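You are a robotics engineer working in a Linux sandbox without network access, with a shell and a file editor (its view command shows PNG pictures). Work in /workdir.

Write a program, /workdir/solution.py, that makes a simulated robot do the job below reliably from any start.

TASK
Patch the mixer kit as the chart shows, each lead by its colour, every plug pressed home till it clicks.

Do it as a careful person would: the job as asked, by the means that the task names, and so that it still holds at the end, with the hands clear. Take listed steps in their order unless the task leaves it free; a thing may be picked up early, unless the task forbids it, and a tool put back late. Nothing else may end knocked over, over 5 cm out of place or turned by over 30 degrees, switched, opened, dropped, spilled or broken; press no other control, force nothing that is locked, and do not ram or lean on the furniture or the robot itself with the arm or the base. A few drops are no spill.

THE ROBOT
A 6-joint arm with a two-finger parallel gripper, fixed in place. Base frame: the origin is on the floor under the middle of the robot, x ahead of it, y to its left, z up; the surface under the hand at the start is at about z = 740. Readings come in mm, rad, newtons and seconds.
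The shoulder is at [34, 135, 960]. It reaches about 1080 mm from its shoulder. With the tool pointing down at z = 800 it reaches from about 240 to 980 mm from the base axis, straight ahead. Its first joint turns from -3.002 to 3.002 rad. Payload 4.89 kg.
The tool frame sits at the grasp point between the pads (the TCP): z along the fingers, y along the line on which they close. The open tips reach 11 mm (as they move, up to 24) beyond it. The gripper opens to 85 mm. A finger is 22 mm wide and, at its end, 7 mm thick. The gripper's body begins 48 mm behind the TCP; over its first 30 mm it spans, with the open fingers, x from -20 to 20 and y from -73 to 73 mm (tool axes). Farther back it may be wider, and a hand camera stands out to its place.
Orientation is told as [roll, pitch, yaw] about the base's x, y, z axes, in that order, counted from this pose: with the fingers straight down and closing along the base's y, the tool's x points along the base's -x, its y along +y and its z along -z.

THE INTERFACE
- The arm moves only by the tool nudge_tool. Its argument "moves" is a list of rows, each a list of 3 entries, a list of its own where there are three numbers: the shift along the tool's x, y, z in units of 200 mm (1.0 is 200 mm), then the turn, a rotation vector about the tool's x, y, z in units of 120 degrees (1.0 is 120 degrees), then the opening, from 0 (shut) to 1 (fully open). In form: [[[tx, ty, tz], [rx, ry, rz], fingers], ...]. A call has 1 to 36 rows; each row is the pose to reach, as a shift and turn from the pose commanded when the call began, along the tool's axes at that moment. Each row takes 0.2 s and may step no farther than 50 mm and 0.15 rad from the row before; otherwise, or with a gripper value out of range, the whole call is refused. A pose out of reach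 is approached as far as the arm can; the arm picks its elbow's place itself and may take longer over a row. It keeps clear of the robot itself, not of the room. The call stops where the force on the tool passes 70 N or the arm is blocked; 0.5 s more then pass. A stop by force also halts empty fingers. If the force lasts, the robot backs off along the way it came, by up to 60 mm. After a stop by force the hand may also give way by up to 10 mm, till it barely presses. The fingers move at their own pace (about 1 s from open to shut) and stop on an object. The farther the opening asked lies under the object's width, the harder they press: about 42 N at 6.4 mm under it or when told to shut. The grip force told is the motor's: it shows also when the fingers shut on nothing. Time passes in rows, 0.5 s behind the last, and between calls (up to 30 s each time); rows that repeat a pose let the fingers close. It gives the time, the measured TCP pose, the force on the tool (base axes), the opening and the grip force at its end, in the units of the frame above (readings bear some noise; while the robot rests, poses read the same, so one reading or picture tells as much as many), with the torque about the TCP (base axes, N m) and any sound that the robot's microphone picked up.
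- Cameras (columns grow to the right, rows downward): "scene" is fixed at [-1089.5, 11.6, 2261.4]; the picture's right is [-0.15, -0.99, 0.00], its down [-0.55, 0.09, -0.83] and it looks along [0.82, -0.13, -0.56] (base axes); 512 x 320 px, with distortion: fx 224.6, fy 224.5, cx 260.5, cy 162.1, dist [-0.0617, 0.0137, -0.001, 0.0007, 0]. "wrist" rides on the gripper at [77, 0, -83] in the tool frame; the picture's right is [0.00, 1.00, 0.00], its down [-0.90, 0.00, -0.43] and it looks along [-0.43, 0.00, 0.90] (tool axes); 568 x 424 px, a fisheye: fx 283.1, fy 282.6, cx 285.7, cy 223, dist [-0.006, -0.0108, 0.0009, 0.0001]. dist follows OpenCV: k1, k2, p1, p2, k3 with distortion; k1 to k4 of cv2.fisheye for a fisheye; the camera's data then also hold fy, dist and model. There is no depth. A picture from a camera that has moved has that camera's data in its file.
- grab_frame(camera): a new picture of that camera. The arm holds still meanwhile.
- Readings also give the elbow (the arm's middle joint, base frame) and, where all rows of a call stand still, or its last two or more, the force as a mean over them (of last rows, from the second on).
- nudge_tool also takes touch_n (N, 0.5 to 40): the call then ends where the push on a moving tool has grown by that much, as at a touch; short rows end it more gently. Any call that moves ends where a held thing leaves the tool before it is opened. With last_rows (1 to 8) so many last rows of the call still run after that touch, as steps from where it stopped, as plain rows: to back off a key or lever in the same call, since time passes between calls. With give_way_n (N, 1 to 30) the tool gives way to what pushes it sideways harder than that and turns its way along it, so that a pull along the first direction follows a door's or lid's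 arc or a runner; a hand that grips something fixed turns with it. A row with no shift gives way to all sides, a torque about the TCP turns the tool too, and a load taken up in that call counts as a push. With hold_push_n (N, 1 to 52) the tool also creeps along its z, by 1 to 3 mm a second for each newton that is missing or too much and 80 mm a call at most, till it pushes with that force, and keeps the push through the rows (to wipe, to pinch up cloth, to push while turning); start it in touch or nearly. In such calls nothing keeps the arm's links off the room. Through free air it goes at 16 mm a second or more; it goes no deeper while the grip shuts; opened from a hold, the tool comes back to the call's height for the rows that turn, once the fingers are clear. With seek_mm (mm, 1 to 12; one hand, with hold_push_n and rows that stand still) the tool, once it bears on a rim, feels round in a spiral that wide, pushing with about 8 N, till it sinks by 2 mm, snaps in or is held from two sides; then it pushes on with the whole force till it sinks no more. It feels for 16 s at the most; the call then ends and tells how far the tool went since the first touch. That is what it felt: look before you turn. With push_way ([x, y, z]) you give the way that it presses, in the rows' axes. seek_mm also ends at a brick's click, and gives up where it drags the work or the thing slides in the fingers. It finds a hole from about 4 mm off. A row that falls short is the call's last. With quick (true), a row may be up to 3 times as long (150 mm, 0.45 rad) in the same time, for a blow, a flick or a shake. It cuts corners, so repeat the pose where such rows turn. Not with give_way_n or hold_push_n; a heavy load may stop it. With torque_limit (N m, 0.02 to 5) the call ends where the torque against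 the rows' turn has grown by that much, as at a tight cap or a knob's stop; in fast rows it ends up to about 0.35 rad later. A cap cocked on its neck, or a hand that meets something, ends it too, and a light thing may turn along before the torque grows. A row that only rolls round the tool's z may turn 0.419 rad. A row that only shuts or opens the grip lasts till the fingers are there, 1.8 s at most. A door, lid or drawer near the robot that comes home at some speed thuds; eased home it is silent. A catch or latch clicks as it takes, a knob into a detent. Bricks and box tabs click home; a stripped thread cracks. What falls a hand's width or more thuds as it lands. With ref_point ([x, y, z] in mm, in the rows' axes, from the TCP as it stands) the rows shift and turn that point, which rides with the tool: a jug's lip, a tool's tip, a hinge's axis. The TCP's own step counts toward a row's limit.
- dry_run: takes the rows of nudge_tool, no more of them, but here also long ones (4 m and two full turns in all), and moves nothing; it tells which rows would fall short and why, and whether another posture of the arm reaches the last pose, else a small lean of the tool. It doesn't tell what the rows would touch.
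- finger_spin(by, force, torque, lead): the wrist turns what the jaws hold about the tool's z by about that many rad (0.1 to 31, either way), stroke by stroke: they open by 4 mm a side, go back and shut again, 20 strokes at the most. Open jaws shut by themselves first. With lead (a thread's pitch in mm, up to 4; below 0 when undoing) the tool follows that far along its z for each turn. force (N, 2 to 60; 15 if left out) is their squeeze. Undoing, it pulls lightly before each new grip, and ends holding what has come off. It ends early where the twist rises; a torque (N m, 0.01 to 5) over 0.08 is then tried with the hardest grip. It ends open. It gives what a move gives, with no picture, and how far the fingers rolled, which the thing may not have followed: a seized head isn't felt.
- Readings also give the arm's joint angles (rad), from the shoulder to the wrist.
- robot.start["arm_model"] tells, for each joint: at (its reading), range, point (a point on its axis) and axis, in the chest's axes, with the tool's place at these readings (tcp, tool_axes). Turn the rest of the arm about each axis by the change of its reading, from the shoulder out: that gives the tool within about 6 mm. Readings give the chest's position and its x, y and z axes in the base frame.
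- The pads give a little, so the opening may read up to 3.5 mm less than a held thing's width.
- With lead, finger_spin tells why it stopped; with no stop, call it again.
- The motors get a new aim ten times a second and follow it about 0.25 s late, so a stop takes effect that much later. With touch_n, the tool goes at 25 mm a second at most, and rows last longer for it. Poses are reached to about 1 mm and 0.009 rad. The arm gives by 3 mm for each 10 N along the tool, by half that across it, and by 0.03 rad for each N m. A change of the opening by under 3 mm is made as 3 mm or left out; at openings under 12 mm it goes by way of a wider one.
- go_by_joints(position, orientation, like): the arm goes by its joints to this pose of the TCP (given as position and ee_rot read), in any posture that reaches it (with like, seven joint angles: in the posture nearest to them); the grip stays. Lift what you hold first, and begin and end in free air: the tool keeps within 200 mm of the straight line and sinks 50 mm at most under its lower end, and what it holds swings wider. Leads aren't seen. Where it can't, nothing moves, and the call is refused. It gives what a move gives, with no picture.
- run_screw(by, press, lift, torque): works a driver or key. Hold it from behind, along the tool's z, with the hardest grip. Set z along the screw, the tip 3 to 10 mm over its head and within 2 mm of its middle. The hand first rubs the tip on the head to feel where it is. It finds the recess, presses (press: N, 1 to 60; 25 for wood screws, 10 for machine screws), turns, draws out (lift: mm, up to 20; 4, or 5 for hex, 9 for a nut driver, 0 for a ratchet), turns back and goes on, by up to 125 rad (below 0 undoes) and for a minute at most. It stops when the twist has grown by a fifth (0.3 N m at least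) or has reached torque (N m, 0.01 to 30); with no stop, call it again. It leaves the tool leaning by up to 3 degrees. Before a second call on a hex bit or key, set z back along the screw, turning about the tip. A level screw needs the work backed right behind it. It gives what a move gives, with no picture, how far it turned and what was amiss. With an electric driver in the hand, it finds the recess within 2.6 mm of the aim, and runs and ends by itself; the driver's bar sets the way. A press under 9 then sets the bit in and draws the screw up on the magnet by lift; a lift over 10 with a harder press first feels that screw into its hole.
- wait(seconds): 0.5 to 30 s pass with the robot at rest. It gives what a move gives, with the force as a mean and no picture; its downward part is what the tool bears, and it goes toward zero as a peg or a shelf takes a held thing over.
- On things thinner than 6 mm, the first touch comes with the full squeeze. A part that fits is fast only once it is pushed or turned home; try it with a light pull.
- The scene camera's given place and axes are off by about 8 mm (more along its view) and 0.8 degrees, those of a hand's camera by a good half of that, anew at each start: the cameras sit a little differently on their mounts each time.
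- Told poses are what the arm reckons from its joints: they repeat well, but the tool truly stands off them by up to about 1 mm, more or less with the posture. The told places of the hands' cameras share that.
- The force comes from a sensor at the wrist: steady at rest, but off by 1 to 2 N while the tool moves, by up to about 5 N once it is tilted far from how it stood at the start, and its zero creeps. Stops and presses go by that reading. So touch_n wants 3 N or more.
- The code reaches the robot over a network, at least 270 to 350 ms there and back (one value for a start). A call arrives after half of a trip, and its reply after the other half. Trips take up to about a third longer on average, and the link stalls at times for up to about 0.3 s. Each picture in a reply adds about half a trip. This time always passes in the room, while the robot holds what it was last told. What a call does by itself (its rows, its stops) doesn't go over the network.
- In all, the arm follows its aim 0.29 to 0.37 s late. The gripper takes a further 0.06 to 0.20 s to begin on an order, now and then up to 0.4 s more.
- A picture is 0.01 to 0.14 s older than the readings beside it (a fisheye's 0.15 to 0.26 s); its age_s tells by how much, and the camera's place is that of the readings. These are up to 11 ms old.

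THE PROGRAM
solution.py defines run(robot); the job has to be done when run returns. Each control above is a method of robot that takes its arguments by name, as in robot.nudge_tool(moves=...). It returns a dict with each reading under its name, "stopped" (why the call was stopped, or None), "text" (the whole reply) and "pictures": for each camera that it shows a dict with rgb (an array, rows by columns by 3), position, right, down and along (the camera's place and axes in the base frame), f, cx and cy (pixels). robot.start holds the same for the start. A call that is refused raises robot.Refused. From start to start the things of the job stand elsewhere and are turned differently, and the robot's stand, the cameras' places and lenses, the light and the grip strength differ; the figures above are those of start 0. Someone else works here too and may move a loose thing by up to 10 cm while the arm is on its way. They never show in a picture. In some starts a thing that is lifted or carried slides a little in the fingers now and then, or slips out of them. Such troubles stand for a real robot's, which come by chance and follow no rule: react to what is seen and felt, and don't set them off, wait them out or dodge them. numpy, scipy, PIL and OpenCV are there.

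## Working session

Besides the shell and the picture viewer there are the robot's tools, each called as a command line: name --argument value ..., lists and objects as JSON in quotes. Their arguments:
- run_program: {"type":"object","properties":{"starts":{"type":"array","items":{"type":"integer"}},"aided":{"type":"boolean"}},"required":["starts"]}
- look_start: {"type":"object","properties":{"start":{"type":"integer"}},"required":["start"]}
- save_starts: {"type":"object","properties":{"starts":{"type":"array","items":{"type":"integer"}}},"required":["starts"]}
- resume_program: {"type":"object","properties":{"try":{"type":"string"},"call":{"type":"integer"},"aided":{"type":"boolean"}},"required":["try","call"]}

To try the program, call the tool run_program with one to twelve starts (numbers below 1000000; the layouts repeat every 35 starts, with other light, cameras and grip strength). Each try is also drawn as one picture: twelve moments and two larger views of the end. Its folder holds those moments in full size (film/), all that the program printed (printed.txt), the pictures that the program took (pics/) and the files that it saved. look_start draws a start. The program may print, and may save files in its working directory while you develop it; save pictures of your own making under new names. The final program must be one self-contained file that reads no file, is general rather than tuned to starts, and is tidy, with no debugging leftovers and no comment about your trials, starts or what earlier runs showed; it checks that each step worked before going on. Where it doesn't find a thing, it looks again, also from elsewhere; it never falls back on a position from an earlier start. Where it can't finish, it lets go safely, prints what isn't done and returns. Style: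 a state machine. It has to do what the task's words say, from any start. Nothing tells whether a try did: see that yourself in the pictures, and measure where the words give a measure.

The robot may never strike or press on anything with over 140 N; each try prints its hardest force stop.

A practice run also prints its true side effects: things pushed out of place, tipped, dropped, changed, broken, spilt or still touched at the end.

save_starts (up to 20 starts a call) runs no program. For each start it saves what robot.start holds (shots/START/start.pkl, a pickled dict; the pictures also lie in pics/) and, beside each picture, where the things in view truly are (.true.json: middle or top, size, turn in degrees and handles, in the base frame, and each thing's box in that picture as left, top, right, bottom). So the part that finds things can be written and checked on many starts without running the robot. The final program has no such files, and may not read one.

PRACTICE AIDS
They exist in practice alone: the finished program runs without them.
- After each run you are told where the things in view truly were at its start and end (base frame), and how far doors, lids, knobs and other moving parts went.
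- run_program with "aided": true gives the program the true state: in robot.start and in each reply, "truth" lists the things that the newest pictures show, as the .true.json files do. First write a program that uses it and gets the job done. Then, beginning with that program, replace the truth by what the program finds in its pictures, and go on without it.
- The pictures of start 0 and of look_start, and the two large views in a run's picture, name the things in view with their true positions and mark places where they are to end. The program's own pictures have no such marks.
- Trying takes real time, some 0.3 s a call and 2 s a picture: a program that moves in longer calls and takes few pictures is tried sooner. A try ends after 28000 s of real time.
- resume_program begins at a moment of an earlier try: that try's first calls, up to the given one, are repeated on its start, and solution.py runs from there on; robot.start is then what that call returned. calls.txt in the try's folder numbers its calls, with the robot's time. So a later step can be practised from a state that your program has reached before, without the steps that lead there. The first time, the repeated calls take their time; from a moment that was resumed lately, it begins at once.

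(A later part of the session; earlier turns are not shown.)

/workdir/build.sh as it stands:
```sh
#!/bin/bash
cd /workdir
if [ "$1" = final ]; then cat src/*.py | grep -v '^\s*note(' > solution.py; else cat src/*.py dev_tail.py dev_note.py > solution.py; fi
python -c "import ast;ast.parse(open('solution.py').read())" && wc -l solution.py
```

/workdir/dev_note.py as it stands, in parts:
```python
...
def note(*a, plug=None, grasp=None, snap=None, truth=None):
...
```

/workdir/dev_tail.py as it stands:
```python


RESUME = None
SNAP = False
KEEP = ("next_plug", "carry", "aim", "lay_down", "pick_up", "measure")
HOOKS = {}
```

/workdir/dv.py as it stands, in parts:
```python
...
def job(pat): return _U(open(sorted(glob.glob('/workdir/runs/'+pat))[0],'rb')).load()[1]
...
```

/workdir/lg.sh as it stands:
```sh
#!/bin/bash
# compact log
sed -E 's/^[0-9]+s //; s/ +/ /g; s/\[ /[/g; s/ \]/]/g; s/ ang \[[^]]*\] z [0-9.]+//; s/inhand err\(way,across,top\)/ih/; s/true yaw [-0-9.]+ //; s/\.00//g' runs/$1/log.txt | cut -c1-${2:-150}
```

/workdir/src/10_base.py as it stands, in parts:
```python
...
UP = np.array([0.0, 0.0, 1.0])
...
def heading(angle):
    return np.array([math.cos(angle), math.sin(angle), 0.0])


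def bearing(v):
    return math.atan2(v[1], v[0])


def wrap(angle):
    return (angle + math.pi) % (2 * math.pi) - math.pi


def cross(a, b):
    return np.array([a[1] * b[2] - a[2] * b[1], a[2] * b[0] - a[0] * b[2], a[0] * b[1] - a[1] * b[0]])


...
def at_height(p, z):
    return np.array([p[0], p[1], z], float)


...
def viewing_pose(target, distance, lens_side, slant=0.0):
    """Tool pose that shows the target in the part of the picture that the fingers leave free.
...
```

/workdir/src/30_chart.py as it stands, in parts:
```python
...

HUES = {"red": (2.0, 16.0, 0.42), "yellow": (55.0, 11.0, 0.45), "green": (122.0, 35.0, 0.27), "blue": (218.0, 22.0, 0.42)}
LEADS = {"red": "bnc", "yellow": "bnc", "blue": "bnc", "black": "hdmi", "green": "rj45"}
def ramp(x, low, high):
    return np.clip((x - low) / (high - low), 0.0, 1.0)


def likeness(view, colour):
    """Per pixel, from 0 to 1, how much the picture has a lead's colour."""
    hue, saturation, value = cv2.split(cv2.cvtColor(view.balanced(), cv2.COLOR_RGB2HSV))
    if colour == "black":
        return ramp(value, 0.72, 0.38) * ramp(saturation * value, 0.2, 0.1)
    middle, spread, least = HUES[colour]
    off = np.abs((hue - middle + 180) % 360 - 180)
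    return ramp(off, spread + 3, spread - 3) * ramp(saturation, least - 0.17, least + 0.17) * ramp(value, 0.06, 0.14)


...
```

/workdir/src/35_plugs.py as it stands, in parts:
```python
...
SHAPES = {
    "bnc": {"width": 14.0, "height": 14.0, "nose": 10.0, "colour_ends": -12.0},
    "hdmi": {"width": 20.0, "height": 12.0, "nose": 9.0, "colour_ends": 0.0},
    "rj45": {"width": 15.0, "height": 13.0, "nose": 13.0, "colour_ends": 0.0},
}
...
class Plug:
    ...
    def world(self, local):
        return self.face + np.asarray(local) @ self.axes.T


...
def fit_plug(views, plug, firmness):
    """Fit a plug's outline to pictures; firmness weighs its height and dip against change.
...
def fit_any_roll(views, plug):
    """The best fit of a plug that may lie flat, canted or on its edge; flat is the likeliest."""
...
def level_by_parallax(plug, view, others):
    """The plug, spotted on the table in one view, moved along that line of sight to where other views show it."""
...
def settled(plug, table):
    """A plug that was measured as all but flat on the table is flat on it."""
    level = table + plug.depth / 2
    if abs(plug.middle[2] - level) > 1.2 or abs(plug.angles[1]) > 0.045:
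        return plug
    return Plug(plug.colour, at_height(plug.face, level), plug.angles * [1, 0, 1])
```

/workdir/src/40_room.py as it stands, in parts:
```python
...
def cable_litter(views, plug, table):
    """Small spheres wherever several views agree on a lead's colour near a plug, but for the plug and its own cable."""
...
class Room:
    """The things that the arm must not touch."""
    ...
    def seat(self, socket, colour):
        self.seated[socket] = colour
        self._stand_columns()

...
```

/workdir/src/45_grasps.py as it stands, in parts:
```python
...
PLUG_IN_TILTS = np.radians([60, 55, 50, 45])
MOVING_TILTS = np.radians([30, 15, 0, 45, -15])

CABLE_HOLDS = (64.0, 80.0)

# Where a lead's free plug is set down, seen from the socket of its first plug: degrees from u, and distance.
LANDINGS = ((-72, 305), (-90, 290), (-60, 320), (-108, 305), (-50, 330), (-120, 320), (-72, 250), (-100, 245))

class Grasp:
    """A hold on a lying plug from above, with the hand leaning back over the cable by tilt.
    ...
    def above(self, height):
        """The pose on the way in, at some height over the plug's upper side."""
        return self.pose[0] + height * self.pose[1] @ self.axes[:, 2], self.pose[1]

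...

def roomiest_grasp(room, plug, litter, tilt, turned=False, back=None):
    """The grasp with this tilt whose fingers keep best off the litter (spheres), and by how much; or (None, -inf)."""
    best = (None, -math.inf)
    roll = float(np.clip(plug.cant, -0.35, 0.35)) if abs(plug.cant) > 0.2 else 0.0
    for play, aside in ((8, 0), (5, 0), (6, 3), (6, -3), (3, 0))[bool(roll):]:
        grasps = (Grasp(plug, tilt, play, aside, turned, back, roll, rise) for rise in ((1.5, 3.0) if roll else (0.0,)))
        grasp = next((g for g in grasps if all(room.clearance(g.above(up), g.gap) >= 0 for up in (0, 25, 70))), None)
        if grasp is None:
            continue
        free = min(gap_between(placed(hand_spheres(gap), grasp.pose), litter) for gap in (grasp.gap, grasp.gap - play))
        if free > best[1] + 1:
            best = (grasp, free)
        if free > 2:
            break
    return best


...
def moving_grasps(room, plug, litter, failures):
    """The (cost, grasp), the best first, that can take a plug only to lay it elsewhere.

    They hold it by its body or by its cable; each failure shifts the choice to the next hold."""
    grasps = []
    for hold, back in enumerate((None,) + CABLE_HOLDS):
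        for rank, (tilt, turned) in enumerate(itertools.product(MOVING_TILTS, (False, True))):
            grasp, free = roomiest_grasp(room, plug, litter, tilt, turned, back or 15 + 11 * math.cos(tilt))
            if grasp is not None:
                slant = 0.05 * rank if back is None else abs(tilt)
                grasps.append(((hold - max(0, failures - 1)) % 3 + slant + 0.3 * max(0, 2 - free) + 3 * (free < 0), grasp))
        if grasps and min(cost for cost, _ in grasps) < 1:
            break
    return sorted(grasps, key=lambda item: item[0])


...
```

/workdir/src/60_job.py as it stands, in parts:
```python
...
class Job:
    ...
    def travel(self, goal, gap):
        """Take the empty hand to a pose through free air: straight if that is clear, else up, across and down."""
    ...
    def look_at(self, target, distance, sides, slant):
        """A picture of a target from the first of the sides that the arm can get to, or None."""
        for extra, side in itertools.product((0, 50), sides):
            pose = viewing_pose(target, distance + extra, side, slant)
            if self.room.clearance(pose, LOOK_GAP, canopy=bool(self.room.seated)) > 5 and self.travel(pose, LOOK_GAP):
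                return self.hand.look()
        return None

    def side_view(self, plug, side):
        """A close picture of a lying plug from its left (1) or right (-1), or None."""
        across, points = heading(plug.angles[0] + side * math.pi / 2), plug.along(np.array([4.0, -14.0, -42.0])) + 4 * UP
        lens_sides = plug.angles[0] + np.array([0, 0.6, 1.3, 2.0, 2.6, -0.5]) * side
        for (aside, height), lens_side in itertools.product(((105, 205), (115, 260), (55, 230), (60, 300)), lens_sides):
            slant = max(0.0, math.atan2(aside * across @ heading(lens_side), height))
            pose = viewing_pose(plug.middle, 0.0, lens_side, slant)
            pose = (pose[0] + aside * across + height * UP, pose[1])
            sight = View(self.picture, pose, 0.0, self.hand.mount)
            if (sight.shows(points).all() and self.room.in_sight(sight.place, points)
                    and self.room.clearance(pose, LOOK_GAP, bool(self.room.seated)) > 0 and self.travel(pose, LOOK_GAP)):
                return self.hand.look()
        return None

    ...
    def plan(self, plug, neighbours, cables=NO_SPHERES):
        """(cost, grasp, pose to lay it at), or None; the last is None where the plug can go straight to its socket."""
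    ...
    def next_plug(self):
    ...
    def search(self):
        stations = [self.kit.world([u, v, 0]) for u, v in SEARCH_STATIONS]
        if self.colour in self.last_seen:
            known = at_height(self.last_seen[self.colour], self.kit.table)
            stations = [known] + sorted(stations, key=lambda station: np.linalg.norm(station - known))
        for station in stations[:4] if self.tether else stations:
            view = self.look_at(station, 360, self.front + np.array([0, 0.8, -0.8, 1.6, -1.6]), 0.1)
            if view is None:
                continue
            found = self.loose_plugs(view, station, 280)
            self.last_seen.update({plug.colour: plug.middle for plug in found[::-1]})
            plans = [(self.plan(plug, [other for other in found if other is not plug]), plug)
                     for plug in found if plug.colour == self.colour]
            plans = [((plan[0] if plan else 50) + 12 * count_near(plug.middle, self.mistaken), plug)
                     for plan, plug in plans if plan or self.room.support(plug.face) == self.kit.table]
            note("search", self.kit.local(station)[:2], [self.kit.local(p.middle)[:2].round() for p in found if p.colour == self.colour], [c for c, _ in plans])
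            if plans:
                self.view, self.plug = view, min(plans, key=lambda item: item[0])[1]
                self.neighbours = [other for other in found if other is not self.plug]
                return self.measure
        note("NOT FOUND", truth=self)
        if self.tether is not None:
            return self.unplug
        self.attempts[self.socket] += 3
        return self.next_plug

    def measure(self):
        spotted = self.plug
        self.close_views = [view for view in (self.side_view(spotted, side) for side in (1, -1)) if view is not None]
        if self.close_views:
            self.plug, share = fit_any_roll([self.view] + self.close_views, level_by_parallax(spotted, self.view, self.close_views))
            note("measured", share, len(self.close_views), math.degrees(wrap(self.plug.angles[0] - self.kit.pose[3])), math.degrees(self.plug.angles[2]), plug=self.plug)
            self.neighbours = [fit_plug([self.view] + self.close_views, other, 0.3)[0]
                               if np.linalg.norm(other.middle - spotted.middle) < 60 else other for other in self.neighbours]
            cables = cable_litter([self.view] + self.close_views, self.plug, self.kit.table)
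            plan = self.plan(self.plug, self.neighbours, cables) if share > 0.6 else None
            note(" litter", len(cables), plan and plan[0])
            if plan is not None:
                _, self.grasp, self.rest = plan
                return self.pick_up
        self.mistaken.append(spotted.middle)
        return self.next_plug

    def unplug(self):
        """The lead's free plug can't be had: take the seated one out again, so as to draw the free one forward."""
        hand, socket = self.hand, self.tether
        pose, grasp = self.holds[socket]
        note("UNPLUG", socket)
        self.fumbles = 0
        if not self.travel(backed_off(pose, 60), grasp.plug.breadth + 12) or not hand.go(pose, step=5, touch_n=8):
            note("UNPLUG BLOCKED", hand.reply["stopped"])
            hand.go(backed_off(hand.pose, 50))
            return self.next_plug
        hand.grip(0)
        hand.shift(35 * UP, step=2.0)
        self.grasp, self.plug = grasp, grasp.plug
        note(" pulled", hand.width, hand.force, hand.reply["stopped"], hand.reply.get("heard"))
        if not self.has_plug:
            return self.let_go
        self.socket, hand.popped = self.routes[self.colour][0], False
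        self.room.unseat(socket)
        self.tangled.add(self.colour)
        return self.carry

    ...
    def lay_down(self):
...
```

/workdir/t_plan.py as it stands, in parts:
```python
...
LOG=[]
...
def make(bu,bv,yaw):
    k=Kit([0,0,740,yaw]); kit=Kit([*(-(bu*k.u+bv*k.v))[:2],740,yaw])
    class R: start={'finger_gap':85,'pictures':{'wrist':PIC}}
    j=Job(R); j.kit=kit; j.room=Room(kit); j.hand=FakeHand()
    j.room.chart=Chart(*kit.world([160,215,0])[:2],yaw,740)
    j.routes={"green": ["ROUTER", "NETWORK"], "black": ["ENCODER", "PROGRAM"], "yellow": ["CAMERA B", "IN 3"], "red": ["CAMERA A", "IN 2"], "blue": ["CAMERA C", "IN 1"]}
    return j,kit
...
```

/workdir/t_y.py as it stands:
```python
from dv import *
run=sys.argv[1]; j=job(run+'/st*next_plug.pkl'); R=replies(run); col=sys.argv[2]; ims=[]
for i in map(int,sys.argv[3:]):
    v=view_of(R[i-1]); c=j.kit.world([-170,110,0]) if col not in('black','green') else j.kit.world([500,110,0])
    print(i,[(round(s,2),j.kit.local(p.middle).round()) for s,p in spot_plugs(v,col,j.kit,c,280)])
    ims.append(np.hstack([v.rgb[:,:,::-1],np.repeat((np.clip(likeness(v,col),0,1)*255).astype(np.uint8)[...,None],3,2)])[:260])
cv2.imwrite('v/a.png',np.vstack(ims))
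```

```bash
cd /workdir && python - <<'E'
import re
def sub(f,a,b):
    s=open(f).read(); assert s.count(a)==1,(f,a,s.count(a)); open(f,'w').write(s.replace(a,b))
sub('src/30_chart.py','"yellow": (55.0, 11.0, 0.45)','"yellow": (58.0, 14.0, 0.45)')
sub('src/30_chart.py','''    middle, spread, least = HUES[colour]
''','''    if colour == "yellow":
        # Bright light bleaches it.
        saturation = saturation * (1 + 0.45 * ramp(view.rgb[..., 1].astype(np.float32), 215, 240))
    middle, spread, least = HUES[colour]
''')
sub('src/35_plugs.py','if abs(plug.middle[2] - level) > 1.2 or','if plug.middle[2] > level + 1.2 or')
sub('src/45_grasps.py','''MOVING_TILTS = np.radians([30, 15, 0, 45, -15])

CABLE_HOLDS = (64.0, 80.0)
''','''MOVING_TILTS = np.radians([30, 15, 0, 45, -15])
CABLE_HOLDS = (64.0, 80.0)

# How far the hand rolls about a plug's length, fingers outward, to get at one that lies at the end of its reach.
STRETCHES = (0.14, 0.22, 0.3)
''')
sub('src/45_grasps.py','''def roomiest_grasp(room, plug, litter, tilt, turned=False, back=None):''','''def roomiest_grasp(room, plug, litter, tilt, turned=False, back=None, stretch=0.0):''')
sub('src/45_grasps.py','''    for play, aside in ((8, 0), (5, 0), (6, 3), (6, -3), (3, 0))[bool(roll):]:
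        grasps = (Grasp(plug, tilt, play, aside, turned, back, roll, rise) for rise in ((1.5, 3.0) if roll else (0.0,)))
''','''    roll = math.copysign(stretch, cross(plug.way, plug.middle)[2]) if stretch else roll
    for play, aside in ((8, 0), (5, 0), (6, 3), (6, -3), (3, 0))[bool(roll):]:
        grasps = (Grasp(plug, tilt, play, aside, turned, back, roll, rise) for rise in ((1.5, 3.0) if roll else (0.0,)))
''')
sub('src/45_grasps.py','''    for hold, back in enumerate((None,) + CABLE_HOLDS):
        for rank, (tilt, turned) in enumerate(itertools.product(MOVING_TILTS, (False, True))):
            grasp, free = roomiest_grasp(room, plug, litter, tilt, turned, back or 15 + 11 * math.cos(tilt))
            if grasp is not None:
                slant = 0.05 * rank if back is None else abs(tilt)
                grasps.append(((hold - max(0, failures - 1)) % 3 + slant + 0.3 * max(0, 2 - free) + 3 * (free < 0), grasp))
        if grasps and min(cost for cost, _ in grasps) < 1:
            break
''','''    holds = [(back, 0.0) for back in (None,) + CABLE_HOLDS] + [(None, stretch) for stretch in STRETCHES]
    for hold, (back, stretch) in enumerate(holds):
        if grasps and (stretch or min(cost for cost, _ in grasps) < 1):
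            break
        for rank, (tilt, turned) in enumerate(itertools.product(MOVING_TILTS, (False, True))):
            grasp, free = roomiest_grasp(room, plug, litter, tilt, turned, back or 15 + 11 * math.cos(tilt), stretch)
            if grasp is not None:
                order = hold if stretch else (hold - max(0, failures - 1)) % 3
                slant = 0.05 * rank if back is None else abs(tilt)
                grasps.append((order + slant + 0.3 * max(0, 2 - free) + 3 * (free < 0), grasp))
''')
sub('src/60_job.py','''        """A close picture of a lying plug from its left (1) or right (-1), or None."""
''','''        """A close picture of a lying plug from its left (1) or right (-1), else from nearer the robot; or None."""
''')
sub('src/60_job.py','''        for (aside, height), lens_side in itertools.product(((105, 205), (115, 260), (55, 230), (60, 300)), lens_sides):
            slant = max(0.0, math.atan2(aside * across @ heading(lens_side), height))
            pose = viewing_pose(plug.middle, 0.0, lens_side, slant)
            pose = (pose[0] + aside * across + height * UP, pose[1])
''','''        offsets = [aside * across + height * UP for aside, height in ((105, 205), (115, 260), (55, 230), (60, 300))]
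        nearer = [(back * heading(way) + 205 * UP, way) for back in (130, 190)
                  for way in bearing(-plug.middle) + np.array([0.8, 0.5]) * side]
        for offset, lens_side in [*itertools.product(offsets, lens_sides), *nearer]:
            pose = viewing_pose(plug.middle, 0.0, lens_side, max(0.0, math.atan2(offset @ heading(lens_side), offset[2])))
            pose = (pose[0] + offset, pose[1])
''')
sub('src/60_job.py','''            view = self.look_at(station, 360, self.front + np.array([0, 0.8, -0.8, 1.6, -1.6]), 0.1)
''','''            view = (self.look_at(station, 360, self.front + np.array([0, 0.8, -0.8, 1.6, -1.6]), 0.1)
                    or self.look_at(station, 360, bearing(-station) + np.array([0, 0.4, -0.4]), 0.5))
''')
E
python t_y.py 034_start32 yellow 38 44 46
cat > t_far.py <<'E'
from t_plan import *
# far plugs: views, grasp and the way to lay them
run='034_start32'
def test(a):
    c,r,b,yaw=a
    j0=job(run+'/st*next_plug.pkl'); j,_=make(0,-700,0); j.kit=kit=j0.kit; j.room=Room(kit); j.room.chart=j0.room.chart
    j.colour=c; j.socket=j.routes[c][0]
    p=Plug(c,at_height(r*heading(math.radians(b)),kit.table+SHAPES[LEADS[c]]['height']/2)+14*heading(math.radians(b+yaw)),[math.radians(b+yaw),0,0])
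    j.hand.pose=viewing_pose(kit.world([160,-40,0]),400,j.front); j.hand.gap=j.hand.width=30
    st=p.middle
    s=(j.look_at(st,360,j.front+np.array([0,0.8,-0.8,1.6,-1.6]),0.1) and 'S' or j.look_at(st,360,bearing(-st)+np.array([0,0.4,-0.4]),0.5) and 's' or '-')
    s+=''.join('v' if j.side_view(p,k) else '-' for k in (1,-1))
    t=time.time(); plan=j.plan(p,[]); t=time.time()-t
    if plan is None: return s+' none      '
    _,g,rest=plan; j.grasp,j.plug,j.rest=g,p,rest
    s+=' t%3.0f r%.2f%s'%(math.degrees(g.tilt),abs(g.manner[4]),'c' if g.by_cable else ' ')
    s+='T' if j.travel(g.above(25),g.gap) else '-'
    j.hand.pose=g.pose; j.hand.gap=0; j.hand.width=14; j.hand.shift=lambda *a,**k:True; LOG.clear()
    if rest is not None:
        j.lay_down(); s+='L' if not LOG else 'b' if len(LOG)==1 else '-'
    return s
if __name__=='__main__':
    for c,b in (('yellow',57),('black',22)):
        for r in (930,960,990,1020,1050):
            print(c,r,' | '.join(map(test,[(c,r,b,y) for y in ((-94,-130,-170,-50,0) if c=='yellow' else (96,130,170,50,0))])))
E
time python t_far.py
```

```text
38 [(0.96, array([-143.,  235.,    7.])), (0.95, array([-137.,  191.,    7.]))]
44 [(0.9, array([-142.,  234.,    7.])), (0.85, array([-136.,  191.,    7.]))]
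46 [(0.97, array([-143.,  235.,    7.])), (0.95, array([-136.,  192.,    7.]))]
yellow 930 svv t 15 r0.00 TL | svv t  0 r0.00 TL | svv t  0 r0.00 TL | svv t 60 r0.00 T | svv t 30 r0.00 Tb
yellow 960 svv t 15 r0.14 TL | svv t-15 r0.00 TL | svv t-15 r0.00 TL | svv t 60 r0.00 T | svv t 30 r0.00 Tb
yellow 990 svv t-15 r0.14 TL | svv t-15 r0.00 TL | svv t-15 r0.00 TL | svv t 60 r0.00 T | svv t 30 r0.00 Tb
yellow 1020 svv t  0 r0.30 TL | svv t-15 r0.14 TL | svv none       | svv t 60 r0.00 T | svv t 30 r0.00 Tb
yellow 1050 svv none       | svv none       | svv none       | svv t 45 r0.00cTL | svv t 30 r0.00 Tb
black 930 Svv t 45 r0.00 T | Svv t  0 r0.00 TL | Svv t  0 r0.00 TL | Svv t 60 r0.00 T | Svv t 30 r0.00 TL
black 960 svv t  0 r0.00 TL | svv t  0 r0.00 TL | svv t  0 r0.00 TL | svv t 60 r0.00 T | svv t 30 r0.00 TL
black 990 svv t 15 r0.14 TL | svv t-15 r0.00 TL | svv t-15 r0.00 TL | svv t 60 r0.00 T | svv t 30 r0.00 TL
black 1020 svv t 15 r0.22 TL | svv t-15 r0.14 TL | svv t-15 r0.00 TL | svv t 60 r0.00 T | svv t 30 r0.00 TL
black 1050 svv t  0 r0.30 TL | svv t-15 r0.22 TL | svv t-15 r0.30 TL | svv t 60 r0.00 T | svv t 30 r0.00 TL
real	0m5.065s
user	0m5.185s
sys	0m0.084s
```

```bash
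cd /workdir && sed -i 's/MOVING_TILTS = np.radians(\[30, 15, 0, 45, -15\])/MOVING_TILTS = np.radians([30, 15, 0, 45, -15, -30])/' src/45_grasps.py && python t_far.py | tail -7; ./lg.sh 034_start27 170 | awk '/===== blue CAMERA C/{c++} c>=2' | grep -v "rolls\|litter\|push\|follow" | head -90
```

```text
yellow 1020 svv t  0 r0.30 TL | svv t-30 r0.00 TL | svv t-30 r0.00 TL | svv t 60 r0.00 T | svv t 30 r0.00 Tb
yellow 1050 svv none       | svv t-30 r0.14 TL | svv t-30 r0.00 TL | svv t 45 r0.00cTL | svv t 30 r0.00 Tb
black 930 Svv t 45 r0.00 T | Svv t  0 r0.00 TL | Svv t  0 r0.00 TL | Svv t 60 r0.00 T | Svv t 30 r0.00 TL
black 960 svv t  0 r0.00 TL | svv t  0 r0.00 TL | svv t  0 r0.00 TL | svv t 60 r0.00 T | svv t 30 r0.00 TL
black 990 svv t 15 r0.14 TL | svv t-15 r0.00 TL | svv t-15 r0.00 TL | svv t 60 r0.00 T | svv t 30 r0.00 TL
black 1020 svv t 15 r0.22 TL | svv t-30 r0.00 TL | svv t-15 r0.00 TL | svv t 60 r0.00 T | svv t 30 r0.00 TL
black 1050 svv t  0 r0.30 TL | svv t-30 r0.14 TL | svv t-30 r0.00 TL | svv t 60 r0.00 T | svv t 30 r0.00 TL
#85 c406 ===== blue CAMERA C
#86 c409 search [134.2 -129.9] [[-102. -182.] [135. -134.]] [1.98 0.72]
#88 c415 measured 1 2 -16.67 0.01 | err [-0. -0.2 0.6] tilt 90
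#88 c415 grasp 55 30 False False
#89 c420 gripped 14.30 33.20 | err [0.1 -0.2 -0.2] tilt 90
#89 c422 tow [160. -290. 7.] 30.32 42
#89 c424 hover -30 14.30 [-0.8 -1.2 -1.7] None
#91 c428 aim [0.3 -0.1] -2.18 0.70 | ih [0.2 -0.2 -2.7] tilt 3
#91 c428 mouth True [-0.2 -0.2 0.1]
#91 c430 enter -0.35 [0.7 -0.4 -1.1]
#91 c431 SEEK 6.06 [-0.3 1.4 -6.1] None
#91 c438 released True [0.5 -0.7 -2.] None 235.24
#91 c438 ===== blue IN 1
#92 c441 search [160. -276.] [] []
#93 c444 search [160. -120.] [] []
#94 c447 search [450. -110.] [] []
#95 c450 search [-130. -110.] [] []
#95 c450 NOT FOUND | [159. 0. 55.] t0 [167. -359. 1.] t75
#95 c450 UNPLUG CAMERA C
#95 c455 pulled 14.10 [0.2 -1.4 -2.7] None pop
#95 c457 tow [320. -277.1 7.] 100.43 90
#95 c460 hover -30 14.10 [-0.4 -1.3 -2.1] None
#97 c464 aim [0.3 0.2] 0.69 0.75 | ih [0.6 -0.3 -1.3] tilt 1
#97 c464 mouth True [-0.2 -0.1 0.2]
#97 c466 enter 2.13 [0.4 0.1 -1.7]
#97 c467 try 4.17
#97 c475 released True [1. -0.6 -1.6] None 234.04
#97 c475 ===== blue IN 1
#98 c478 search [313. -265.] [] []
#99 c481 search [450. -110.] [[265. -77.]] [50]
#101 c487 measured 0.80 2 -10.79 0 | err [-0.7 0.4 0.2] tilt 90
#101 c487 ===== blue IN 1
#102 c490 search [264.9 -77.] [[269. -76.] [76. -107.] [104. 34.]] [62 24.72]
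#104 c496 measured 0.39 2 -107.38 0.01 | err [120.3 -43.4 -46.2] tilt 1
#104 c496 ===== blue IN 1
#105 c499 search [268.8 -76.1] [[269. -76.] [103. 34.] [76. -107.]] [62 36.72]
#107 c505 measured 0.34 2 -113.14 0.01 | err [129.5 -32. -27.1] tilt 1
#107 c505 ===== blue IN 1
#107 c505 UNPLUG CAMERA C
#107 c510 pulled 14.10 [0.7 -0.3 -2.2] None pop
#107 c512 tow [65.7 -290.1 7.] 12.32 36
#107 c513 hover -30 14.10 [0.3 -0.4 -1.1] None
#109 c517 aim [0. 0.3] 1.78 0.75 | ih [1. 0.1 -0.7] tilt 2
#109 c517 mouth True [-0.4 -0.1 0.6]
#109 c519 enter 2.57 [-0.6 0.3 -0.9]
#109 c520 try 4.40
#109 c527 released True [0.5 0.1 -1.6] None 235.04
#109 c527 ===== blue IN 1
#110 c530 search [70.1 -276.8] [[68. -285.]] [2.11]
#112 c536 measured 0.97 2 -104.76 0 | err [-0.5 -0.1 -0.4] tilt 90
#112 c536 grasp 60 30 False False
#113 c541 gripped 14.30 32.50 | err [-0.1 -0.2 -0.2] tilt 90
#113 c543 hover -180 14.30 [-0.1 -1. 1.3] None
#115 c547 aim [0.1 0.3] 0.74 0.70 | ih [0.2 0.3 0.5] tilt 1
#115 c547 mouth True [0.2 0.4 0.3]
#115 c549 enter 3.73 [1.4 -0.4 0.4]
#115 c556 released True [-0.6 -1.3 0.4] None 234.94
#116 c559 stands ROUTER True
#116 c559 stands NETWORK True
#116 c559 stands ENCODER True
#116 c559 stands PROGRAM None
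#116 c559 stands CAMERA B True
#116 c559 stands IN 3 True
#116 c559 stands CAMERA A True
#116 c559 stands IN 2 True
#116 c559 stands CAMERA C True
#116 c559 stands IN 1 True
#117 c562 stands PROGRAM None
#118 c565 stands PROGRAM True
#118 c565 unseen []
```

```bash
cd /workdir && ./lg.sh 034_start34 170 | awk '/===== blue IN 1/{c++} c>=1' | grep -v "rolls\|litter" | head -36; cat src/47_held.py
```

```text
#75 c352 ===== blue IN 1
#76 c355 search [249.9 -276.8] [[237. -155.]] [2.42]
#78 c361 measured 0.93 2 -76.22 0 | err [-0.4 -0.5 -0.5] tilt 82
#78 c361 grasp 60 30 False False
#79 c366 gripped 14.50 32.60 | err [0.4 -0.1 -0.4] tilt 83
#79 c368 hover -180 14.50 [-1.1 0. 0.6] None
#81 c372 aim [-10.8 0.] 0 0.42 | ih [-9.2 0.5 -3.7] tilt 10
#83 c376 aim [-10.2 0.1] 4.98 0.54 | ih [-9.1 -0.1 -3.5] tilt 10
#83 c376 mouth True [0. 0.1 0.]
#83 c378 enter -1.32 [-1.1 -0.8 1.3]
#83 c379 SEEK 2.52 [-0.9 -0.8 -2.5] stopped in row 3: it sank and bears again, or is held from two sides; the commanded pose is now the measured one
#83 c380 push 14 3.07 [-0.7 -0.5] [-2.8 -6. 15.2] None
#83 c381 push 20 3.54 [-0.7 -0.3] [-2.8 -4.2 19.4] None
#83 c382 push 26 3.51 [-0.7 -0.3] [-2.5 -5.3 25.5] None
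#83 c383 push 26 3.54 [-0.8 -0.2] [-2.5 -5.6 25.7] None
#83 c386 WITHDRAW 14.50 [-1.1 -0.3 0.]
#83 c386 PUT BACK True
#83 c389 let go 13.90 None
#83 c391 laid
#83 c391 ===== blue IN 1
#84 c394 search [230.9 -218.] [[217. -196.]] [2.17]
#86 c400 measured 0.94 2 -130.82 0.01 | err [0.4 -0.1 0.6] tilt 90
#86 c400 grasp 55 30 False False
#87 c405 gripped 13.90 32.10 | err [0.3 -0. -0.1] tilt 90
#87 c407 hover -120 13.90 [-2.1 1.2 0.8] None
#89 c411 aim [3.1 -0.1] -0.40 0.56 | ih [2.9 0.4 -0.7] tilt 4
#89 c411 mouth True [-0.1 0. -0.1]
#89 c413 enter 3.17 [-1.8 -1.1 0.7]
#89 c414 push 14 5.04 [0.3 0.1] [-1.8 -3.7 13.5] None
#89 c415 push 20 6.43 [0.4 0.6] [-1. -4. 19.6] None
#89 c416 push 26 11.15 [0.7 1.1] [-0. -4.8 25.2] snap
#89 c417 follow 11.65 25.80
#89 c422 released True [-1.8 1. 0.2] None 235.46
#90 c425 stands ROUTER True
#90 c425 stands NETWORK True
#90 c425 stands ENCODER True


# ---------------------------------------------------------------- the plug in the hand

GRIP_CENTRE = np.array([-20.0, 0.0, 0.0])


def cross_edges(plug):
    """Edges across a held plug that the camera sees: the kind of contrast, and points right of the plug's middle."""
    if plug.kind == "bnc":
        return [("tip", [(9.8, 0.5, 3.8), (9.8, 1.5, 3.6)]), ("deeper", [(-12.0, 3.5, 6.1), (-12.0, 5.0, 4.9)]),
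                ("lighter", [(-27.1, 1.0, 6.9), (-27.1, 3.0, 6.3)])]
    top, nose_top = plug.depth / 2, HOLES[plug.kind][0 if plug.on_edge else 1] / 2 - 0.8
    return [("tip", [(plug.shape["nose"] - 0.2, y, nose_top) for y in (0.5, 2.0)]),
            ("deeper", [(-0.3, y, top - 0.2) for y in (0.5, 2.0)]), ("lighter", [(-26.5, y, top) for y in (1.0, 3.5)])]


def row_contrasts(view, colour):
    """From 0 to 1, how sharply the picture changes from one row to the next, for each kind of contrast."""
    tone = cv2.GaussianBlur(np.log(view.rgb.astype(np.float32) + 35), (0, 0), sigmaX=1.2, sigmaY=0.6)
    slopes = {"any": np.linalg.norm(np.gradient(tone, axis=0), axis=2),
              "darker": 2 * np.maximum(-np.gradient(tone.mean(axis=2), axis=0), 0),
              "deeper": np.maximum(-np.gradient(tone.min(axis=2), axis=0), 0),
              "lighter": np.maximum(np.gradient(tone.max(axis=2), axis=0), 0)}
    contrasts = {kind: slope / (0.04 + ndimage.maximum_filter1d(slope, 5, axis=0)) for kind, slope in slopes.items()}
    if colour != "black":
        coloured = cv2.blur(likeness(view, colour), (5, 3))
        contrasts["deeper"] *= np.clip(np.roll(coloured, -4, axis=0) - np.roll(coloured, 4, axis=0), 0, 1)
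    return contrasts


def slipped(point, slide, lift, pivot):
    """A point of the plug (plug frame) after the plug has moved between the pads."""
    x, y, z = point - GRIP_CENTRE
    c, s = np.cos(pivot), np.sin(pivot)
    return GRIP_CENTRE + np.stack([slide + c * x - s * z, y + 0 * slide, lift + s * x + c * z], axis=-1)


def find_slip(views, grasp):
    """How the held plug has moved between the pads, as (slide, lift, pivot), and how well the pictures bear that out.

    The plug stands still from the one picture to the other while what is behind it moves;
    the second one has the tip against the light plate."""
    view, shifts = views[-1], np.arange(-60, 60.1, 0.25)
    p, R = view.pose
    origin, axes = p + R @ grasp.face, R @ grasp.axes
    first, second = [row_contrasts(view, grasp.plug.colour) for view in views]
    contrasts = {kind: (first[kind] + second[kind]) / 2 for kind in ("deeper", "lighter")}
    contrasts["tip"] = np.sqrt((first["any"] + 0.2) * (second["darker"] + 0.2)) - 0.2
    edges = []
    for kind, half in cross_edges(grasp.plug):
        points = np.vstack([half, np.array(half) * [1, -1, 1]])
        u, v = view.project(origin + points @ axes.T).T
        profile = ndimage.map_coordinates(contrasts[kind], np.broadcast_arrays(v[:, None] + shifts, u[:, None]), order=1)
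        edges.append((points.mean(axis=0), profile.mean(axis=0)))
    best = np.zeros(3)
    for reach, step in (((12, 5, 0.7), (0.25, 1.0, 0.025)), ((1.2, 1.5, 0.06), (0.1, 0.15, 0.006))):
        slip = np.meshgrid(*[b + np.arange(-round(r / s), round(r / s) + 1) * s for b, r, s in zip(best, reach, step)])
        match = np.mean([np.interp(view.project(origin + slipped(point, *slip) @ axes.T)[..., 1]
                                   - view.project(origin + axes @ point)[1], shifts, profile)
                         for point, profile in edges], axis=0)
        rarity = sum(cost * np.log1p((s / usual) ** 2) for s, cost, usual in zip(slip, (0.02, 0.04, 0.05), (1.2, 1.0, 0.05)))
        at = np.unravel_index(np.argmax(match - rarity), match.shape)
        best = np.array([s[at] for s in slip])
    return best, float(match[at])


def find_mouth(view, kit, socket, side):
    """The line of sight to a socket's hole, judged by the part of its plate that a plug above it leaves in view."""
    pitch, reach, centre = 0.4, 4.0, kit.socket(socket) + 5 * heading(side)
    axes = (heading(side + math.pi / 2), heading(side))
    pattern = socket_pattern(SOCKETS[socket][0], kit.local(grid(centre, *axes, 17.2, 12, pitch)) - SOCKETS[socket][1])
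    patch = view.sample(grid(centre, *axes, 17.2 + reach, 12 + reach, pitch))[..., 0]
    quality, at = match_pattern(patch, pattern)
    shift = at * pitch - reach
    return unit(kit.socket(socket) + shift[0] * axes[0] + shift[1] * axes[1] - view.place) if quality > 0.6 else None


def plug_stands(view, kit, socket, colour):
    """True if a picture shows a plug of the colour in a socket, False if it shows the bare hole, else None."""
    mouth, heights = kit.socket(socket), np.linspace(3 - SHAPES[LEADS[colour]]["colour_ends"], BODY_LENGTH - 3, 6)
    points = mouth + np.outer(heights, UP)[:, None] + np.outer([-3, 0, 3], unit(cross(UP, view.place - mouth)))
    coloured = np.mean(view.sample(points, likeness(view, colour)) * view.shows(points)) > 0.5
    bare = find_socket(view, kit, socket, 2.0)[0] > 0.82
    return None if coloured == bare else bool(coloured)
```

```bash
cd /workdir && ./build.sh
```

```text
1959 solution.py
```

run_program --starts '[32,67,62]' --aided true

```text
start 32: the program ran to its end; ended at 725 s after 387 calls; force stops 0; side effects: none; picture: runs/035_start32/film.png
truly, at the start (base frame, mm): red lead middle [338.0, 789.0, 743.0]; red plug middle [423.0, 706.0, 747.0], turned -124.0 degrees; red plug middle [448.0, 743.0, 747.0], turned -124.0 degrees; yellow lead middle [444.0, 887.0, 743.0]; blue lead middle [238.0, 689.0, 743.0]; blue plug middle [345.0, 637.0, 747.0], turned -106.0 degrees; blue plug middle [357.0, 679.0, 747.0], turned -106.0 degrees; black lead middle [978.0, 273.0, 743.0]; black plug middle [903.0, 365.0, 746.0], turned 28.0 degrees; black plug middle [942.0, 386.0, 746.0], turned 28.0 degrees; green lead middle [897.0, 110.0, 743.0]; green plug middle [822.0, 204.0, 746.0],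 turned 28.0 degrees; green plug middle [861.0, 225.0, 746.0], turned 28.0 degrees
truly, at the end (base frame, mm): red lead middle [594.0, 543.0, 824.0]; red plug middle [487.0, 567.0, 795.0], turned 46.0 degrees; red plug middle [651.0, 577.0, 807.0], turned 122.0 degrees; yellow lead middle [662.0, 535.0, 825.0]; yellow plug middle [544.0, 510.0, 795.0], turned 103.0 degrees; yellow plug middle [687.0, 540.0, 807.0], turned 155.0 degrees; blue lead middle [646.0, 536.0, 841.0]; blue plug middle [600.0, 453.0, 795.0], turned 134.0 degrees; blue plug middle [614.0, 614.0, 807.0], turned -152.0 degrees; black lead middle [978.0, 273.0, 743.0]; black plug middle [903.0, 365.0, 746.0], turned 28.0 degrees; black plug middle [942.0, 386.0, 746.0], turned 28.0 degrees; green lead middle [791.0, 407.0, 834.0]; green plug middle [722.0, 332.0, 794.0], turned 135.0 degrees; green plug middle [770.0, 458.0, 806.0], turned 135.0 degrees
Not plugged in: the black lead in ENCODER, the black lead in PROGRAM
END 8

start 67: the program ran to its end; ended at 736 s after 388 calls; force stops 0; side effects: none; picture: runs/035_start67/film.png
truly, at the start (base frame, mm): red lead middle [338.0, 789.0, 743.0]; red plug middle [423.0, 706.0, 747.0], turned -124.0 degrees; red plug middle [448.0, 743.0, 747.0], turned -124.0 degrees; yellow lead middle [444.0, 887.0, 743.0]; yellow plug middle [525.0, 799.0, 747.0], turned -127.0 degrees; yellow plug middle [551.0, 834.0, 747.0], turned -127.0 degrees; blue lead middle [238.0, 689.0, 743.0]; blue plug middle [345.0, 637.0, 747.0], turned -106.0 degrees; blue plug middle [357.0, 679.0, 747.0], turned -106.0 degrees; green lead middle [897.0, 110.0, 743.0]
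truly, at the end (base frame, mm): red lead middle [594.0, 542.0, 826.0]; red plug middle [487.0, 566.0, 795.0], turned 46.0 degrees; red plug middle [651.0, 577.0, 807.0], turned 122.0 degrees; yellow lead middle [662.0, 533.0, 826.0]; yellow plug middle [544.0, 510.0, 795.0], turned 102.0 degrees; yellow plug middle [687.0, 540.0, 807.0], turned 160.0 degrees; blue lead middle [645.0, 536.0, 841.0]; blue plug middle [600.0, 453.0, 795.0], turned 135.0 degrees; blue plug middle [614.0, 614.0, 807.0], turned -151.0 degrees; black lead middle [978.0, 273.0, 743.0]; black plug middle [903.0, 365.0, 746.0], turned 28.0 degrees; black plug middle [942.0, 386.0, 746.0], turned 28.0 degrees; green lead middle [792.0, 386.0, 813.0]; green plug middle [722.0, 332.0, 794.0], turned 135.0 degrees; green plug middle [769.0, 458.0, 806.0], turned -45.0 degrees
Not plugged in: the black lead in ENCODER, the black lead in PROGRAM
END 8

start 62: the program ran to its end; ended at 911 s after 441 calls; force stops 0; side effects: none; picture: runs/035_start62/film.png
truly, at the start (base frame, mm): red lead middle [358.0, 725.0, 743.0]; red plug middle [421.0, 625.0, 747.0], turned -137.0 degrees; red plug middle [453.0, 655.0, 747.0], turned -137.0 degrees; yellow lead middle [456.0, 834.0, 743.0]; yellow plug middle [477.0, 717.0, 747.0], turned -159.0 degrees; blue lead middle [247.0, 635.0, 743.0]; blue plug middle [339.0, 559.0, 747.0], turned -119.0 degrees; blue plug middle [360.0, 598.0, 747.0], turned -119.0 degrees; black lead middle [1016.0, 220.0, 743.0]; black plug middle [908.0, 269.0, 746.0], turned 55.0 degrees; black plug middle [933.0, 305.0, 746.0], turned 55.0 degrees; green lead middle [785.0, 66.0, 743.0]; green plug middle [676.0, 118.0, 746.0], turned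 54.0 degrees; green plug middle [702.0, 154.0, 746.0], turned 54.0 degrees
truly, at the end (base frame, mm): red lead middle [589.0, 491.0, 808.0]; red plug middle [487.0, 496.0, 795.0], turned 47.0 degrees; red plug middle [652.0, 507.0, 807.0], turned -143.0 degrees; yellow lead middle [642.0, 441.0, 810.0]; yellow plug middle [544.0, 439.0, 795.0], turned 48.0 degrees; yellow plug middle [687.0, 470.0, 807.0], turned -165.0 degrees; blue lead middle [640.0, 460.0, 835.0]; blue plug middle [600.0, 383.0, 795.0], turned 128.0 degrees; blue plug middle [614.0, 543.0, 807.0], turned -161.0 degrees; black lead middle [665.0, 431.0, 826.0]; black plug middle [661.0, 322.0, 796.0], turned 136.0 degrees; black plug middle [728.0, 429.0, 808.0], turned -44.0 degrees; green lead middle [798.0, 315.0, 828.0]; green plug middle [769.0, 388.0, 806.0], turned 134.0 degrees; green plug middle [722.0, 261.0, 794.0], turned 135.0 degrees; patch chart middle [838.0, 576.0, 873.0], turned -44.0 degrees
END 10
```

```bash
cd /workdir && ./lg.sh 035_start32 170 | awk '/===== black/{c++} c>=1' | head -56
```

```text
#21 c82 ===== black ENCODER
#22 c85 search [433. 152.] [[434. 152.] [445. 195.]] [29.13 30.41]
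#22 c85 ===== black ENCODER
#23 c88 search [434. 152.] [[435. 152.] [445. 195.]] [41.13 30.41]
#23 c88 no way
#23 c88 ===== black ENCODER
#24 c91 search [435. 152.] [[435. 152.] [446. 194.]] [41.13 42.40]
#24 c91 ===== black ENCODER
#25 c94 search [435. 152.] [[446. 195.]] [42.41]
#25 c94 no way
#25 c94 ===== black ENCODER
#26 c97 search [446. 195.] [] []
#27 c100 search [500. 110.] [] []
#28 c103 search [660. 60.] [] []
#29 c106 search [160. 110.] [] []
#30 c109 search [450. -110.] [] []
#31 c112 search [160. -120.] [] []
#32 c115 search [-170. 110.] [] []
#33 c118 search [-130. -110.] [] []
#34 c121 search [-330. 60.] [] []
#34 c121 NOT FOUND | [437. 151. 6.] t90 [449. 193. 6.] t90
#34 c121 ===== yellow CAMERA B
#35 c124 search [-140.1 235.] [[-144. 234.] [-138. 191.]] [30.44 29.06]
#36 c127 rolls [[1 0]]
#36 c127 measured 1 1 10.51 0.01 | err [-1.1 0.5 -1.9] tilt 90
#36 c127 litter 0 29.06
#36 c127 grasp 30 24 True False
#37 c132 gripped 14.10 31.80 | err [-1.3 0.1 -1.9] tilt 90
#37 c136 let go 14.10 None
#37 c138 laid
#37 c138 ===== yellow CAMERA B
#38 c141 search [53.3 -130.9] [[67. -129.] [-130. -124.]] [1 1.57]
#40 c147 rolls [[1 0]]
#40 c147 measured 1 2 4.68 0 | err [-0.4 0.2 -1.] tilt 90
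#40 c147 litter 58 0.99
#40 c147 grasp 55 30 False False
#41 c152 gripped 14.40 32.20 | err [0.2 -0. -0.2] tilt 90
#41 c154 tow [174.3 -290.1 7.] 167.68 48
#41 c156 hover -180 14.40 [0.3 -1.4 -2.3] None
#43 c160 aim [-0.2 0.] 1.09 0.69 | ih [0.7 0. -0.1] tilt 1
#43 c160 mouth False [0. 0. 0.]
#43 c162 enter 3.86 [1.1 -0.6 -1.6]
#43 c163 push 14 9.59 [0.4 0.1] [2. -4.5 13.1] snap
#43 c164 follow 9.59 15.20
#43 c167 released True [0.5 -1.1 -2.4] None 234.83
#43 c167 ===== yellow IN 3
#44 c170 search [169.9 -276.8] [[163. -154.]] [2.16]
#46 c176 rolls [[0.96 0]]
#46 c176 measured 0.96 2 -74.89 -0.02 | err [-0.1 -0.4 -0.1] tilt 74
#46 c176 litter 0 1.47
#46 c176 grasp 60 30 False False
#47 c181 gripped 14.40 32.50 | err [0.3 -0.3 -0.] tilt 74
#47 c183 hover -180 14.40 [0.2 -1.4 -1.4] None
#49 c187 aim [-0.6 0.] 2.52 0.79 | ih [-0.1 -0.4 -0.2] tilt 2
#49 c187 mouth True [0.4 -0.4 0.6]
#49 c189 enter 2.94 [1.7 -0.4 -1.2]
```

```bash
cd /workdir && python - <<'E'
def sub(f,a,b):
    s=open(f).read(); assert s.count(a)==1,(f,a,s.count(a)); open(f,'w').write(s.replace(a,b))
sub('src/60_job.py','''        nearer = [(back * heading(way) + 205 * UP, way) for back in (130, 190)
                  for way in bearing(-plug.middle) + np.array([0.8, 0.5]) * side]
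''','''        nearer = [(back * heading(way) + height * UP, way) for back, height in ((130, 205), (190, 205), (160, 310), (230, 310))
                  for way in bearing(-plug.middle) + np.array([0.8, 0.5]) * side]
''')
sub('t_far.py',"    j.colour=c;","    j.room.seat('ROUTER','green'); j.room.seat('NETWORK','green')\n    j.colour=c;")
E
python t_far.py; sed -i 's/^RESUME = .*/RESUME = None/' dev_tail.py; ./build.sh; ls runs/035_start32/st08*
```

```text
yellow 930 svv t 15 r0.00 TL | svv t  0 r0.00 TL | svv t  0 r0.00 TL | svv t 60 r0.00 T | svv t 30 r0.00 Tb
yellow 960 svv t 15 r0.14 TL | svv t-15 r0.00 TL | svv t-15 r0.00 TL | svv t 60 r0.00 T | svv t 30 r0.00 Tb
yellow 990 svv t-15 r0.14 TL | svv t-15 r0.00 TL | svv t-15 r0.00 TL | svv t 60 r0.00 T | svv t 30 r0.00 Tb
yellow 1020 svv t  0 r0.30 TL | svv t-30 r0.00 TL | svv t-30 r0.00 TL | svv t 60 r0.00 T | svv t 30 r0.00 Tb
yellow 1050 svv none       | svv t-30 r0.14 TL | svv t-30 r0.00 TL | svv t 45 r0.00cTL | svv t 30 r0.00 Tb
black 930 Svv t 45 r0.00 T | Svv t  0 r0.00 TL | Svv t  0 r0.00 TL | Svv t 60 r0.00 T | Svv t 30 r0.00 TL
black 960 svv t  0 r0.00 TL | svv t  0 r0.00 TL | svv t  0 r0.00 TL | svv t 60 r0.00 T | svv t 30 r0.00 TL
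black 990 svv t 15 r0.14 TL | svv t-15 r0.00 TL | svv t-15 r0.00 TL | svv t 60 r0.00 T | svv t 30 r0.00 TL
black 1020 svv t 15 r0.22 TL | svv t-30 r0.00 TL | svv t-15 r0.00 TL | svv t 60 r0.00 T | svv t 30 r0.00 TL
black 1050 svv t  0 r0.30 TL | svv t-30 r0.14 TL | svv t-30 r0.00 TL | svv t 60 r0.00 T | svv t 30 r0.00 TL
1959 solution.py
runs/035_start32/st082_011_next_plug.pkl
runs/035_start32/st085_012_measure.pkl
runs/035_start32/st085_013_next_plug.pkl
runs/035_start32/st088_014_measure.pkl
runs/035_start32/st088_015_next_plug.pkl
```

```bash
cd /workdir && python - <<'E'
def sub(f,a,b):
    s=open(f).read(); assert s.count(a)==1,(f,a,s.count(a)); open(f,'w').write(s.replace(a,b))
s=open('src/60_job.py').read()
i=s.index('    def measure(self):'); k=s.index('    def unplug(self):')
s=s[:i]+'''    def measure(self):
        """Fit the spotted plug, and what lies round it, to close pictures, and plan how to take it."""
        spotted = self.plug
        self.close_views = [view for view in (self.side_view(spotted, side) for side in (1, -1)) if view is not None]
        views = [self.view] + self.close_views
        if self.close_views:
            self.plug, share = fit_any_roll(views, level_by_parallax(spotted, self.view, self.close_views))
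        else:
            self.plug, share = fit_plug(views, spotted, 3.0)
        note("measured", share, len(self.close_views), math.degrees(wrap(self.plug.angles[0] - self.kit.pose[3])), math.degrees(self.plug.angles[2]), plug=self.plug)
        self.neighbours = [fit_plug(views, other, 0.3)[0] if np.linalg.norm(other.middle - spotted.middle) < 60 else other
                           for other in self.neighbours]
        plan = self.plan(self.plug, self.neighbours, cable_litter(views, self.plug, self.kit.table)) if share > 0.6 else None
        if plan is None:
            note(" no plan")
            self.mistaken.append(spotted.middle)
            return self.next_plug
        _, self.grasp, self.rest = plan
        return self.pick_up

'''+s[k:]
open('src/60_job.py','w').write(s)
E
grep -n "^8[5-9] \|^9[0-5] " runs/035_start32/replies.txt | cut -c1-260
sed -i 's/^RESUME = .*/RESUME = ("035_start32", 85)/' dev_tail.py; ./build.sh; sed -n 84,87p runs/035_start32/calls.txt | cut -c1-100
```

```text
45:87 nudge_tool 1 [ 0.1 -0.6 -0. ] {} | [832.3, 340.2, 998.5] [0.7, 0.3, -1.3] 28.9 None None []
46:90 nudge_tool 1 [-0.4 -1.7  0. ] {} | [833.8, 338.6, 998.4] [0.0, -0.1, -1.5] 28.9 None None []
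47:93 nudge_tool 1 [ 0.4  0.4 -0.3] {} | [833.2, 338.0, 998.3] [0.4, 0.4, -1.7] 28.9 None None []
1962 solution.py
84 142.0 s nudge_tool
85 142.4 s grab_frame
86 143.5 s dry_run
87 144.7 s nudge_tool
```

resume_program --try "035_start32" --call 85 --aided true

```text
start 32: the program ran to its end; ended at 763 s after 312 calls; force stops 0; side effects: none; picture: runs/036_start32/film.png
truly, at the start (base frame, mm): red lead middle [338.0, 789.0, 743.0]; red plug middle [423.0, 706.0, 747.0], turned -124.0 degrees; red plug middle [448.0, 743.0, 747.0], turned -124.0 degrees; yellow lead middle [444.0, 887.0, 743.0]; blue lead middle [238.0, 689.0, 743.0]; blue plug middle [345.0, 637.0, 747.0], turned -106.0 degrees; blue plug middle [357.0, 679.0, 747.0], turned -106.0 degrees; black lead middle [978.0, 273.0, 743.0]; black plug middle [903.0, 365.0, 746.0], turned 28.0 degrees; black plug middle [942.0, 386.0, 746.0], turned 28.0 degrees; green lead middle [897.0, 110.0, 743.0]; green plug middle [822.0, 204.0, 746.0], turned 28.0 degrees; green plug middle [861.0, 225.0, 746.0], turned 28.0 degrees
truly, at the end (base frame, mm): red lead middle [589.0, 543.0, 837.0]; red plug middle [487.0, 566.0, 795.0], turned 46.0 degrees; red plug middle [651.0, 577.0, 807.0], turned -163.0 degrees; yellow lead middle [650.0, 530.0, 826.0]; yellow plug middle [544.0, 510.0, 795.0], turned 96.0 degrees; yellow plug middle [687.0, 540.0, 807.0], turned -180.0 degrees; blue lead middle [643.0, 534.0, 840.0]; blue plug middle [600.0, 453.0, 795.0], turned 141.0 degrees; blue plug middle [614.0, 614.0, 807.0], turned -161.0 degrees; black lead middle [676.0, 503.0, 832.0]; black plug middle [661.0, 393.0, 796.0], turned 136.0 degrees; black plug middle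 [729.0, 499.0, 808.0], turned -44.0 degrees; green lead middle [791.0, 407.0, 835.0]; green plug middle [722.0, 332.0, 794.0], turned 135.0 degrees; green plug middle [770.0, 458.0, 806.0], turned 135.0 degrees; patch chart middle [881.0, 683.0, 873.0], turned -42.0 degrees
END 10
```

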